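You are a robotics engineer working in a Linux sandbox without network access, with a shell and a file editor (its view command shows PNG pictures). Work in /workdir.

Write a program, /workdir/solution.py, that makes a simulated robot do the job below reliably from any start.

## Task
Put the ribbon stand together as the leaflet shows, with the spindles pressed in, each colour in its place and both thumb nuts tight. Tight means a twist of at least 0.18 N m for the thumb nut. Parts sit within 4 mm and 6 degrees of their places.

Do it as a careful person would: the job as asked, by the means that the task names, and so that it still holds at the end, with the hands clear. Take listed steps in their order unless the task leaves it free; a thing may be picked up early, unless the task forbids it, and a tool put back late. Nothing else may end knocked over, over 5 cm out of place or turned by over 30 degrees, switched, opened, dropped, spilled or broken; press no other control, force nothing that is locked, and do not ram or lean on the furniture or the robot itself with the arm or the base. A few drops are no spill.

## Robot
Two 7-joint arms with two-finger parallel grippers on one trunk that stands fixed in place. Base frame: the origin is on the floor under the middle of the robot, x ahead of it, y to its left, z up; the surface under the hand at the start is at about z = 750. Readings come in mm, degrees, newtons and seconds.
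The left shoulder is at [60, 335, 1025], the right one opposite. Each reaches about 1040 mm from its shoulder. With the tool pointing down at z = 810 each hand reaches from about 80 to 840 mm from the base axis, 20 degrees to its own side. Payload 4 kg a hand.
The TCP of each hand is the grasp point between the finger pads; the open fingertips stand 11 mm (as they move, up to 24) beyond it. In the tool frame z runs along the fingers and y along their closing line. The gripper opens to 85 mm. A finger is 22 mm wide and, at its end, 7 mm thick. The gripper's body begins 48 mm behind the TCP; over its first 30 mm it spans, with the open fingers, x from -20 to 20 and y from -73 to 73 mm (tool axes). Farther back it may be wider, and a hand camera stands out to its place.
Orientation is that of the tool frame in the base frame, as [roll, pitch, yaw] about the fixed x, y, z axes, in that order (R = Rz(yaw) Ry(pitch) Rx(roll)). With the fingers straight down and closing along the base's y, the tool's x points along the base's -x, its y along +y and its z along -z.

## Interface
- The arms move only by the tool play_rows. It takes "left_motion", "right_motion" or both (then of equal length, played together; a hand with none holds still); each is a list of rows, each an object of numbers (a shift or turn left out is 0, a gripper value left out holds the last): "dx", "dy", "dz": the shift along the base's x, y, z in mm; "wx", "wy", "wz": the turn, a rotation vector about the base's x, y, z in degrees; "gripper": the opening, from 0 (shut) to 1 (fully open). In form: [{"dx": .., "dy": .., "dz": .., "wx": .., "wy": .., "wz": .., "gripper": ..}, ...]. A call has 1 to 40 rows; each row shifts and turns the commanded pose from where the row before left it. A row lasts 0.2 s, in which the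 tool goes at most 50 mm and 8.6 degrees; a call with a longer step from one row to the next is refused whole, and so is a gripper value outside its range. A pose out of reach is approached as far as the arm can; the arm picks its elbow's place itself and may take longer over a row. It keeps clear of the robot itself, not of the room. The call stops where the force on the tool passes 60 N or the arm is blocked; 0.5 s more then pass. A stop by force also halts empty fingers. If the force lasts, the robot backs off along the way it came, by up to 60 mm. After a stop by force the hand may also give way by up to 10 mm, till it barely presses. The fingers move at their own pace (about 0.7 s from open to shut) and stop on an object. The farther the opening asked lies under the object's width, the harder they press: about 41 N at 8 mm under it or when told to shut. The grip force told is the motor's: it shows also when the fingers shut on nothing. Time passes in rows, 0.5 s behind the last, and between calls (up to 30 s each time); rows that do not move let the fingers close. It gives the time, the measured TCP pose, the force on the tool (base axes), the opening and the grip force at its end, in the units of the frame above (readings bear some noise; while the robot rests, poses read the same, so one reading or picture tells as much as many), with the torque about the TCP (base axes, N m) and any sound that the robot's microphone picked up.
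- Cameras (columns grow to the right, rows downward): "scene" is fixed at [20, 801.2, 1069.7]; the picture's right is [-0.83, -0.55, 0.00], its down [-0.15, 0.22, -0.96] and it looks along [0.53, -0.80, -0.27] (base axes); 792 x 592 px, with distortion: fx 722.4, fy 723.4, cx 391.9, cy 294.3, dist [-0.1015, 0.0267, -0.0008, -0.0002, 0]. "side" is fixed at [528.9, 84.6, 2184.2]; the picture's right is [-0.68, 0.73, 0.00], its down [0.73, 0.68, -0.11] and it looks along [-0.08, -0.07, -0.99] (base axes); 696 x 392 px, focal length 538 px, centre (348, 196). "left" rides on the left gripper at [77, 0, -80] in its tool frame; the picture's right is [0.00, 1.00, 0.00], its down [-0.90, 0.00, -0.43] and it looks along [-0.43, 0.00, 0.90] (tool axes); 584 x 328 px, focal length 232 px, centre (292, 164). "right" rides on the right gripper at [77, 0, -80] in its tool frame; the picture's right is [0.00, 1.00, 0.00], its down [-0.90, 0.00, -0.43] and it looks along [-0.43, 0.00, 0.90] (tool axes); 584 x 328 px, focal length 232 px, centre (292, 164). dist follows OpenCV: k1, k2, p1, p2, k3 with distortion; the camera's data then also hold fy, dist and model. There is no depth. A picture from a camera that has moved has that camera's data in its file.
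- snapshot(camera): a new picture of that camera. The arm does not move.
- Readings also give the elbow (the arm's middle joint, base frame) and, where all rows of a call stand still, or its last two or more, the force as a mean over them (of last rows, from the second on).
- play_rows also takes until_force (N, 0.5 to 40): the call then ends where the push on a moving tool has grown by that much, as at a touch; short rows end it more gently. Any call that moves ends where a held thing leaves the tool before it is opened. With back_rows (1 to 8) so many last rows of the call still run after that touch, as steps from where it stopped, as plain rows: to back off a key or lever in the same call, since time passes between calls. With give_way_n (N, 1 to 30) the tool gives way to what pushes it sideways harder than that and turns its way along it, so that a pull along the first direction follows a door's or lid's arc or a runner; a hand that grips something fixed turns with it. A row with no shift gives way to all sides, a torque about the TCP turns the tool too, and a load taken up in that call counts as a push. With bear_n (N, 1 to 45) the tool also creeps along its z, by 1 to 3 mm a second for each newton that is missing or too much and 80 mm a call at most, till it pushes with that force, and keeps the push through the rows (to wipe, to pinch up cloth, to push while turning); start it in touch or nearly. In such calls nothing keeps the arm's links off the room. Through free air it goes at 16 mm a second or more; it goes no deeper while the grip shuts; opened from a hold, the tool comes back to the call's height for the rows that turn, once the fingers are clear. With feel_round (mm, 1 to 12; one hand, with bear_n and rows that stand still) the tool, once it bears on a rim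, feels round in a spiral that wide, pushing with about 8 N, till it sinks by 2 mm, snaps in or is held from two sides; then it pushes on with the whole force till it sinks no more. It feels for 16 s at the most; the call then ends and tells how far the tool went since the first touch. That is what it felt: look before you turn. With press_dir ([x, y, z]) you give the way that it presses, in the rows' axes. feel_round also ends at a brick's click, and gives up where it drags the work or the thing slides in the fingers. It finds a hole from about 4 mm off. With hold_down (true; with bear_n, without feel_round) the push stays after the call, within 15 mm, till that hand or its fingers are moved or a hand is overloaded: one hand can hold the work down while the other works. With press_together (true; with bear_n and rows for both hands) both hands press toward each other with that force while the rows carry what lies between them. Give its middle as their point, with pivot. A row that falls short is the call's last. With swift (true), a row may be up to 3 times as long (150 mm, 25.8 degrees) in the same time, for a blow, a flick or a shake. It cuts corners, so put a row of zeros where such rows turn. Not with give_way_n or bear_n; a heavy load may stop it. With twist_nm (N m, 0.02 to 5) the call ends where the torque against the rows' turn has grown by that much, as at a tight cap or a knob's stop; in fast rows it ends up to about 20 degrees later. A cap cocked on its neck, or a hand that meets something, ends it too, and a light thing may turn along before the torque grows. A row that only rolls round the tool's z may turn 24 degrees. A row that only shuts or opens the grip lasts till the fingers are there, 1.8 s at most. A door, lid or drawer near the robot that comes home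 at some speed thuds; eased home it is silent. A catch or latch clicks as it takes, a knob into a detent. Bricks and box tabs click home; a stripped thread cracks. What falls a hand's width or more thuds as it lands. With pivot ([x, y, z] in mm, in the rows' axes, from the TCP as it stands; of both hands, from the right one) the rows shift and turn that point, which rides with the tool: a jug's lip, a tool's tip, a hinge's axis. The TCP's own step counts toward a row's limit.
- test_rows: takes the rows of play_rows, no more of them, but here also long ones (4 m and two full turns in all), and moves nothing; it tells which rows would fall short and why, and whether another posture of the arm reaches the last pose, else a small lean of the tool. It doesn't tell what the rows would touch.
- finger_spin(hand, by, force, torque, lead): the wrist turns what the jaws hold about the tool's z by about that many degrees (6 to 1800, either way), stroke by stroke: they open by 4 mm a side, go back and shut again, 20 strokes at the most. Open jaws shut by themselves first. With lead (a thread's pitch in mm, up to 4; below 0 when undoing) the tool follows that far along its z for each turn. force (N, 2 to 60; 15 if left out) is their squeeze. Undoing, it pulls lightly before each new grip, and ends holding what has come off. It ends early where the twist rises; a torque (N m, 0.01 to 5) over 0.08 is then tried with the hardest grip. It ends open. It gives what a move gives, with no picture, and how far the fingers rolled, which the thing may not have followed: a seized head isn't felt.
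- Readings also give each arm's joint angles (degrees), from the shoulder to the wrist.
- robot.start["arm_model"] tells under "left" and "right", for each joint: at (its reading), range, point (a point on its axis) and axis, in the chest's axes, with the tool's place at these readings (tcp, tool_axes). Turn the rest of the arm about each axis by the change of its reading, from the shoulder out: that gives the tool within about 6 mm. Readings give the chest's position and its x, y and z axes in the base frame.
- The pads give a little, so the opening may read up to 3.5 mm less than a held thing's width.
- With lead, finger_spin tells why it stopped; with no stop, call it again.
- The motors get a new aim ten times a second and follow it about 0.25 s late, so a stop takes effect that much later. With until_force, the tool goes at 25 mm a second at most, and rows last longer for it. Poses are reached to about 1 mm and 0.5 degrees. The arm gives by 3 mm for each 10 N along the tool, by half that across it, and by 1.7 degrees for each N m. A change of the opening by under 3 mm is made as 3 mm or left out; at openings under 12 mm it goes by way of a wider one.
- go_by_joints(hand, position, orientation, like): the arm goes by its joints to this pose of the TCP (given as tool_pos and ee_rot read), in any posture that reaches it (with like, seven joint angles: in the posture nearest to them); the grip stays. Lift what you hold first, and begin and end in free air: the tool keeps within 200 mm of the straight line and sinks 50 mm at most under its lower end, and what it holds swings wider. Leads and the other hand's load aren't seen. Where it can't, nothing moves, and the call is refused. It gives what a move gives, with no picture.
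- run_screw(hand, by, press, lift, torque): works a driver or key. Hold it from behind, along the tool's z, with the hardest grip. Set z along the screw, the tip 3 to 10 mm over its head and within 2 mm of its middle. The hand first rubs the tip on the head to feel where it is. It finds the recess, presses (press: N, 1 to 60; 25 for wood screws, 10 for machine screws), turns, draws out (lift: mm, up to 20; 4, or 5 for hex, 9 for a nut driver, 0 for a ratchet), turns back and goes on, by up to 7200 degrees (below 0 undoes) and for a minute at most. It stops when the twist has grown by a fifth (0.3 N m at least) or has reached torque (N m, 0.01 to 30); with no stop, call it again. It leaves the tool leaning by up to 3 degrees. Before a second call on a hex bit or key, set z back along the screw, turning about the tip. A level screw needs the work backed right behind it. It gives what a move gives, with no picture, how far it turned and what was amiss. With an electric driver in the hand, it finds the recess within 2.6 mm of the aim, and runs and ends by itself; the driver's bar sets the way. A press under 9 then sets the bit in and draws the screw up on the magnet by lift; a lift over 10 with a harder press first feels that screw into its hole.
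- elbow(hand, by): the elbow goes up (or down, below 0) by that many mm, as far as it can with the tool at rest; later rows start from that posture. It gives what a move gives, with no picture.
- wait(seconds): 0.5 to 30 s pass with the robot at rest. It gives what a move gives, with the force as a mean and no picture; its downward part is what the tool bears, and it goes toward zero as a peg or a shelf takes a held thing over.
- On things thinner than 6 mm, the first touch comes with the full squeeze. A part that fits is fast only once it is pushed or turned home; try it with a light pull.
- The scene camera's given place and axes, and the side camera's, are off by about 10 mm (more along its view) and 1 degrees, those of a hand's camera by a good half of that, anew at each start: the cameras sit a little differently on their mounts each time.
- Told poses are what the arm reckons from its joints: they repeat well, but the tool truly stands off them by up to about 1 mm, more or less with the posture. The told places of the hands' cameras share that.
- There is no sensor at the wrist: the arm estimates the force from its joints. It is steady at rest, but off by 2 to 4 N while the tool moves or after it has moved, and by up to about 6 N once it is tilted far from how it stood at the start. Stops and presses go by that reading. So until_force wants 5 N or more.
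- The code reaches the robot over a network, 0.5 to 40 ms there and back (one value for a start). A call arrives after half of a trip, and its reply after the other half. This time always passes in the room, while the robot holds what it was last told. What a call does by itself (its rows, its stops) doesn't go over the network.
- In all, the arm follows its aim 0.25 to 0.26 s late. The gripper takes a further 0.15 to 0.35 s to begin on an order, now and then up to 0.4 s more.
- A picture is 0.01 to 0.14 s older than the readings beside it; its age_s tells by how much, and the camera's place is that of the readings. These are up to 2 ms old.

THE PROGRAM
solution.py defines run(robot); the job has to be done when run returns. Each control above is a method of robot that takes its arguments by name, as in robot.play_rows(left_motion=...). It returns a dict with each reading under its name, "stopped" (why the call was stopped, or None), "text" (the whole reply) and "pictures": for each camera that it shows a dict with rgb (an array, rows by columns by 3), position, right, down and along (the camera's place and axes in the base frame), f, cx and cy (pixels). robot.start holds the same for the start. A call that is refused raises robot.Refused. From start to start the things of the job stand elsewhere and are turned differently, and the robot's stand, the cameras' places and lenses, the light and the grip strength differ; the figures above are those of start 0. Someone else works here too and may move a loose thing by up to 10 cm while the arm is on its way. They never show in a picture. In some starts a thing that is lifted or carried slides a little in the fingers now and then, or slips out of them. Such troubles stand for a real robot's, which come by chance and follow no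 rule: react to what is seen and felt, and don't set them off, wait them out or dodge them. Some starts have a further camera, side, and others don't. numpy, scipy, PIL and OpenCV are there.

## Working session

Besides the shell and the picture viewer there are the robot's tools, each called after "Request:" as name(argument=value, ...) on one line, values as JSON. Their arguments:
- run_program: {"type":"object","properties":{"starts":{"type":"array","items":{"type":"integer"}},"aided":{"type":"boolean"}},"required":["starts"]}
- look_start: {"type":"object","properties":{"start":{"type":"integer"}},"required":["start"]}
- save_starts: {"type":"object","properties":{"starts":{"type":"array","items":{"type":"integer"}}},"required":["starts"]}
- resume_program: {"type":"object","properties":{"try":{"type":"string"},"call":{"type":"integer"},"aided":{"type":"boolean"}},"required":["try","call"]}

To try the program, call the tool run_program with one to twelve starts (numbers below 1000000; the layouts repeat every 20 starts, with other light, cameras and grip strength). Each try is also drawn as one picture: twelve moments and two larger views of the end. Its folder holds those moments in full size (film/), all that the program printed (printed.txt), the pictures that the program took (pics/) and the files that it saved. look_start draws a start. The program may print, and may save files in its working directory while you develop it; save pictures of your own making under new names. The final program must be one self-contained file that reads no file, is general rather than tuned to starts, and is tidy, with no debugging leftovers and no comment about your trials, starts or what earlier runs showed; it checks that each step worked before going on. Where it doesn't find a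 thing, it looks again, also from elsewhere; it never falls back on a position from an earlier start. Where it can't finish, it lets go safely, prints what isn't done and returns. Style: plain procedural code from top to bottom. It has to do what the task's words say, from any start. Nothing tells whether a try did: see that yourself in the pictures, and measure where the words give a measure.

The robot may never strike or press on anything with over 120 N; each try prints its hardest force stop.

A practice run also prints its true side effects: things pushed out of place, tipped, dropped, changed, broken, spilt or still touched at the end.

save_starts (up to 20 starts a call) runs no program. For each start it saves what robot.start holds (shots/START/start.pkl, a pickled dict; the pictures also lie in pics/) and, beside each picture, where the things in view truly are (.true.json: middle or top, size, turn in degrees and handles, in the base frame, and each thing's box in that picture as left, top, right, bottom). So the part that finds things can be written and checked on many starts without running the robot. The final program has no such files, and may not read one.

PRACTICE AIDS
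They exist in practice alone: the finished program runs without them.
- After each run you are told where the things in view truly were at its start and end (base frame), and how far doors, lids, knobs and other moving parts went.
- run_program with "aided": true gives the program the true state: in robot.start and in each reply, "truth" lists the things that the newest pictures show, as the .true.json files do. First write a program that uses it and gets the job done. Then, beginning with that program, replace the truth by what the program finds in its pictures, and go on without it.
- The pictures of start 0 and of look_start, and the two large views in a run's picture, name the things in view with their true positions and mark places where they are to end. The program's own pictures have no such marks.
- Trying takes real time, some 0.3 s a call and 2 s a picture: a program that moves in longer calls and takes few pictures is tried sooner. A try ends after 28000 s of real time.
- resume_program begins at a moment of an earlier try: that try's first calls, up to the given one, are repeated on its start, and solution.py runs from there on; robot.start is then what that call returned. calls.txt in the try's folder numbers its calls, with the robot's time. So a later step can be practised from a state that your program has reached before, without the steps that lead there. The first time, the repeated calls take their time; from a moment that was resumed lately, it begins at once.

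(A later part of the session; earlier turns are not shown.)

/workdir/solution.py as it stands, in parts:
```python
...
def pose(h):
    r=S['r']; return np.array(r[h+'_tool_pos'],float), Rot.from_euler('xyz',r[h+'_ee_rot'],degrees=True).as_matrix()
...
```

```bash
cd /workdir
python3 - <<'EOF'
import pickle,numpy as np
for i in range(20):
    d=pickle.load(open(f'shots/{i}/start.pkl','rb'))
    l=d['pictures']['left']; r=d['pictures']['right']
    print(i,l['rgb'].shape,l['f'],l['cx'],l['cy'],l.get('dist'),r['rgb'].shape,r['f'],r.get('dist'),d['left_tool_pos'],d['right_tool_pos'],d['left_ee_rot'],d['right_ee_rot'],d['right_joint angles'],d['chest position'])
print(l.keys()); print(d['arm_model']['right']); print(d.keys())
EOF
```

```text
0 (328, 584, 3) 231.7 292.0 164.0 None (328, 584, 3) 231.7 None [437.4, 143.3, 1050.5] [497.9, -374.1, 1069.7] [-179.9, 0.1, -180.0] [-180.0, 0.1, 180.0] [37.1, 27.5, 69.3, 82.2, -25.7, 87.5, -149.0] [0.2, 0.1, 1024.9]
1 (328, 584, 3) 231.7 292.0 164.0 None (328, 584, 3) 231.7 None [423.4, 179.5, 1096.5] [431.3, -161.8, 1054.9] [-180.0, 0.0, -180.0] [-179.8, 0.2, -179.9] [-7.2, 18.7, -43.5, 87.9, 13.3, 78.6, 142.7] [-0.1, -0.0, 1024.9]
2 (328, 584, 3) 231.7 292.0 164.0 None (328, 584, 3) 231.7 None [436.4, 144.9, 1064.0] [501.8, -207.4, 1006.1] [180.0, 0.0, 179.9] [179.9, 0.0, 180.0] [-16.2, 31.0, -51.4, 84.7, 24.4, 76.1, 142.9] [0.0, 0.1, 1024.9]
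3 (328, 584, 3) 231.7 292.0 164.0 None (328, 584, 3) 231.7 None [513.2, 177.3, 1008.6] [460.4, -289.2, 1055.6] [-179.9, 0.0, 179.9] [179.9, 0.0, 179.8] [-42.8, 35.1, -83.6, 88.0, 34.8, 87.9, 139.0] [0.0, 0.0, 1024.7]
4 (328, 584, 3) 231.7 292.0 164.0 None (328, 584, 3) 231.7 None [466.9, 278.2, 1044.5] [512.6, -180.5, 1018.4] [-180.0, 0.0, -180.0] [-180.0, 0.0, 180.0] [-8.9, 31.0, -45.5, 79.5, 22.0, 78.5, 143.2] [-0.1, 0.1, 1024.7]
5 (328, 584, 3) 231.7 292.0 164.0 None (328, 584, 3) 231.7 None [449.9, 94.8, 1032.8] [458.2, -292.0, 1064.4] [-180.0, 0.1, 179.9] [179.9, 0.0, -180.0] [-43.5, 34.1, -83.6, 87.1, 33.8, 88.8, 140.4] [0.1, 0.0, 1024.9]
6 (328, 584, 3) 231.7 292.0 164.0 None (328, 584, 3) 231.7 None [513.9, 178.1, 1004.1] [481.9, -252.0, 1080.9] [-180.0, 0.0, -179.9] [180.0, 0.2, 179.9] [-30.4, 29.5, -68.4, 79.6, 27.4, 88.7, 144.1] [-0.1, 0.0, 1024.8]
7 (328, 584, 3) 231.7 292.0 164.0 None (328, 584, 3) 231.7 None [532.4, 107.4, 1023.6] [490.4, -234.5, 1018.7] [-180.0, 0.1, 179.6] [-180.0, 0.1, 179.9] [-25.7, 31.9, -62.4, 86.4, 28.5, 78.9, 141.3] [0.1, -0.0, 1024.8]
8 (328, 584, 3) 231.7 292.0 164.0 None (328, 584, 3) 231.7 None [466.7, 278.9, 1067.0] [421.7, -184.3, 1070.0] [-180.0, 0.1, -179.9] [-180.0, 0.1, 180.0] [-20.1, 19.1, -57.6, 88.3, 16.2, 81.4, 141.5] [0.1, 0.0, 1024.7]
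9 (328, 584, 3) 231.7 292.0 164.0 None (328, 584, 3) 231.7 None [480.8, 252.9, 1057.8] [436.0, -147.6, 1048.1] [180.0, 0.0, -180.0] [179.9, 0.1, 179.9] [-2.2, 19.6, -39.1, 87.0, 12.5, 77.7, 142.0] [0.2, 0.1, 1024.9]
10 (328, 584, 3) 231.7 292.0 164.0 None (328, 584, 3) 231.7 None [502.4, 205.4, 1046.9] [511.5, -183.2, 1040.9] [180.0, 0.0, 179.9] [-179.9, -0.1, 179.9] [-8.9, 29.9, -45.4, 76.6, 21.0, 82.1, 144.4] [-0.2, 0.1, 1024.8]
11 (328, 584, 3) 231.7 292.0 164.0 None (328, 584, 3) 231.7 None [449.3, 96.8, 1041.0] [457.9, -293.3, 1040.6] [-180.0, 0.0, 180.0] [180.0, 0.2, 179.9] [-44.1, 37.3, -86.0, 90.8, 37.4, 86.8, 136.8] [0.0, -0.1, 1024.6]
12 (328, 584, 3) 231.7 292.0 164.0 None (328, 584, 3) 231.7 None [524.4, 344.2, 1009.9] [445.9, -114.4, 1093.8] [180.0, 0.0, -179.9] [-180.0, 0.1, 179.9] [8.0, 20.6, -31.8, 75.6, 10.7, 86.7, 141.1] [0.0, -0.0, 1024.8]
13 (328, 584, 3) 231.7 292.0 164.0 None (328, 584, 3) 231.7 None [511.9, 181.9, 1005.3] [500.3, -211.0, 1048.4] [-179.9, 0.0, 180.0] [180.0, -0.1, 179.9] [-15.6, 28.2, -50.0, 79.3, 21.4, 82.3, 146.0] [-0.1, -0.1, 1024.9]
14 (328, 584, 3) 231.7 292.0 164.0 None (328, 584, 3) 231.7 None [429.8, 163.9, 1093.2] [496.0, -222.4, 1029.3] [-180.0, 0.0, -180.0] [180.0, 0.1, 179.9] [-19.9, 29.3, -54.3, 83.5, 23.9, 79.3, 144.6] [-0.1, -0.0, 1024.7]
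15 (328, 584, 3) 231.7 292.0 164.0 None (328, 584, 3) 231.7 None [526.6, 135.4, 1009.0] [483.9, -248.5, 1011.2] [180.0, 0.0, 180.0] [-180.0, 0.0, 179.9] [-29.0, 31.8, -64.1, 89.0, 29.1, 77.5, 141.8] [0.1, 0.0, 1024.8]
16 (328, 584, 3) 231.7 292.0 164.0 None (328, 584, 3) 231.7 None [472.6, 268.0, 1018.6] [421.6, -183.3, 1095.1] [180.0, 0.0, -180.0] [180.0, 0.1, -179.9] [-19.9, 18.5, -58.0, 84.2, 15.7, 85.8, 142.1] [0.1, -0.0, 1024.8]
17 (328, 584, 3) 231.7 292.0 164.0 None (328, 584, 3) 231.7 None [411.8, 205.2, 1091.5] [432.2, -155.2, 1085.7] [-180.0, 0.0, 180.0] [180.0, 0.1, 180.0] [-4.7, 18.0, -41.5, 82.4, 11.9, 84.0, 143.4] [-0.0, 0.1, 1024.8]
18 (328, 584, 3) 231.7 292.0 164.0 None (328, 584, 3) 231.7 None [451.7, 85.0, 1033.7] [467.7, -276.7, 1098.8] [-180.0, 0.0, 179.9] [180.0, 0.1, 179.9] [-37.2, 28.5, -73.7, 79.8, 27.2, 91.3, 146.2] [-0.1, -0.0, 1024.8]
19 (328, 584, 3) 231.7 292.0 164.0 None (328, 584, 3) 231.7 None [405.3, 217.0, 1101.9] [451.7, -87.1, 1075.4] [-180.0, 0.0, -180.0] [-180.0, 0.0, 180.0] [18.0, 22.2, -21.2, 74.9, 7.9, 84.3, 141.4] [0.0, -0.0, 1024.8]
dict_keys(['position', 'right', 'down', 'along', 'f', 'cx', 'cy', 'age_s', 'rgb'])
{'at': [18.02, 22.21, -21.2, 74.92, 7.91, 84.28, 141.44], 'range': [[-175.0, 175.0], [-126.0, 126.0], [-175.0, 175.0], [2.0, 145.0], [-175.0, 175.0], [-117.0, 117.0], [-175.0, 175.0]], 'point': [[60.0, -330.0, -128.4], [61.7, -335.1, 0.0], [139.3, -316.6, 194.8], [211.0, -287.0, 390.4], [369.3, -152.7, 370.6], [451.6, -86.9, 360.0], [451.6, -86.7, 192.6]], 'axis': [[0.0, 0.0, 1.0], [-0.3093, 0.951, 0.0], [-0.3595, -0.1169, -0.9258], [-0.6068, 0.783, 0.1367], [-0.7781, -0.6203, 0.0994], [-0.6234, 0.7819, -0.0002], [-0.0002, 0.0, 1.0]], 'slides': [False, False, False, False, False, False, False], 'tcp': [451.6, -86.7, 50.5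], 'tool_axes': [[-1.0, -0.0001, -0.0002], [-0.0001, 1.0, 0.0], [0.0002, 0.0, -1.0]]}
dict_keys(['stopped', 'text', 'clock', 'left_tool_pos', 'left_ee_rot', 'left_ft_force', 'left_torque', 'left_opening', 'left_finger_force', 'left_joint angles', 'left_elbow', 'right_tool_pos', 'right_ee_rot', 'right_ft_force', 'right_torque', 'right_opening', 'right_finger_force', 'right_joint angles', 'right_elbow', 'chest position', 'chest axes', 'pictures', 'arm_model'])
```

```bash
cd /workdir; cat > mot.py <<'EOF'
import math, pickle
import numpy as np, cv2
from scipy.spatial.transform import Rotation

HANDS = ('left', 'right')
W = {'aim': {}, 'shots': []}

def rotation(pose):
    return Rotation.from_euler('ZYX', [pose[3], -pose[4], pose[5]], degrees=True).as_matrix() @ np.diag([1., -1., -1.])

def measured(hand):
    r = W['reading']
    R = Rotation.from_euler('xyz', r[hand + '_ee_rot'], degrees=True).as_matrix() @ np.diag([1., -1., -1.])
    yaw, pitch, roll = Rotation.from_matrix(R).as_euler('ZYX', degrees=True)
    near = W['aim'][hand][3]
    return np.r_[r[hand + '_tool_pos'], near + (yaw - near + 180) % 360 - 180, -pitch, roll]

def rows_along(start, poses, step):
    rows, last = [], start
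    for goal in poses:
        goal = np.asarray(goal, float)
        d = goal - last
        n = max(1, math.ceil(np.linalg.norm(d[:3]) / step), math.ceil(np.linalg.norm(d[3:]) / 8))
        path = [last + d * i / n for i in range(n + 1)]
        for a, b in zip(path, path[1:]):
            w = Rotation.from_matrix(rotation(b) @ rotation(a).T).as_rotvec(degrees=True)
            rows.append(dict(zip(('dx', 'dy', 'dz', 'wx', 'wy', 'wz'), map(float, np.r_[b[:3] - a[:3], w]))))
        last = goal
    return rows

def move(paths, step=45, opening=None, **options):
    rows = {h: rows_along(W['aim'][h], p, step) for h, p in paths.items()}
    n = max(map(len, rows.values()))
    for h in rows:
        rows[h] += [{}] * (n - len(rows[h]))
        if opening is not None: rows[h][0]['gripper'] = opening / 85
    for i in range(0, n, 40):
        r = W['reading'] = W['robot'].play_rows(**{h + '_motion': rows[h][i:i + 40] for h in rows}, **options)
        if r['stopped']: break
    for h in rows:
        W['aim'][h] = np.asarray(paths[h][-1], float)
        m = measured(h)
        print(f"{r['clock']:.1f}", h, W['aim'][h].round(1), (m - W['aim'][h]).round(1), r['stopped'] or '', 'REACH' if 'out of reach' in r['text'] else '', r[h+'_joint angles'])
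        if r['stopped'] or np.abs(m - W['aim'][h]).max() > 5: W['aim'][h] = m
    return r

def begin(robot):
    W['robot'], W['reading'] = robot, robot.start
    for h in HANDS:
        arm = robot.start['arm_model'][h]
        W['aim'][h] = np.array([0, 0, 0, math.copysign(180, arm['at'][6] * arm['axis'][6][2]), 0, 0.])
        W['aim'][h] = measured(h)

def snap(hand, tag):
    r = W['robot'].snapshot(camera=hand)
    p = dict(r['pictures'][hand], cam=hand, tag=tag, truth=r.get('truth'), pose=measured(hand), opening=W['reading'][hand + '_opening'])
    W['shots'].append(p)
    return p
EOF
cat mot.py > solution.py; cat >> solution.py <<'EOF'

def over(c, z, yaw, lean):
    p = np.array([0, 0, 0, yaw, lean, 0.]); R = rotation(p)
    cam = R @ [77, 0, -80]; axis = R @ [-.43, 0, .9]
    t = (c[2] - z - cam[2]) / axis[2]
    p[:2] = (np.array(c) - cam - axis * t)[:2]; p[2] = z
    return p

def run(robot):
  try:
    begin(robot)
    move({'left': [[520, 320, 1020, 0, 25, 0]], 'right': [[520, -200, 1020, 0, 25, 0]]})
    T = {}
    for h in HANDS:
        for t in snap(h, 'survey')['truth']: T[t['name'], tuple(t['centre'])] = t
    T = list(T.values())
    get = lambda n: [np.array(t['centre'], float) for t in T if n in t['name']]
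    base = get('stand base')[0]; sp = np.array(get('spool'))
    C = {'left': sp[sp[:, 1] > base[1]].mean(0), 'right': sp[sp[:, 1] < base[1]].mean(0)}
    for yaw, lean, z in ((-65, 25, 930), (0, 0, 930), (65, 25, 930)):
        move({h: [over(C[h], z, yaw, lean)] for h in HANDS})
        for h in HANDS: snap(h, 'cal')
    s = np.array(sorted(get('spindle'), key=lambda p: p[1])); g = get('guide')[0]; b = get('top bar')[0]
    move({'left': [[*s[1][:2], 930, 0, 0, 0]], 'right': [[g[0], g[1] + 41, 870, 80, 0, 0]]}, opening=40)
    snap('left', 'spindle'); snap('right', 'guide')
    move({'left': [[s[0][0], s[0][1] - 70, 930, -20, 20, 0]], 'right': [[g[0], g[1], 950, 0, 25, 0]]})
    snap('left', 'nuts'); snap('right', 'guide')
    move({'left': [[base[0] - 20, base[1], 1000, -30, 25, 0]]}); snap('left', 'stand')
    move({'left': [[base[0], base[1], 950, -60, 0, 0]]}); snap('left', 'stand')
    move({'left': [[500, base[1] + 400, 1020, 0, 25, 0]], 'right': [[*b[:2], 950, 0, 0, 0]]}); snap('right', 'bar')
    move({'right': [[*b[:2], 950, 70, 15, 0]]}); snap('right', 'bar')
  finally:
    pickle.dump(W['shots'], open('shots.pkl', 'wb'))
EOF
```

```text
(no output)
```

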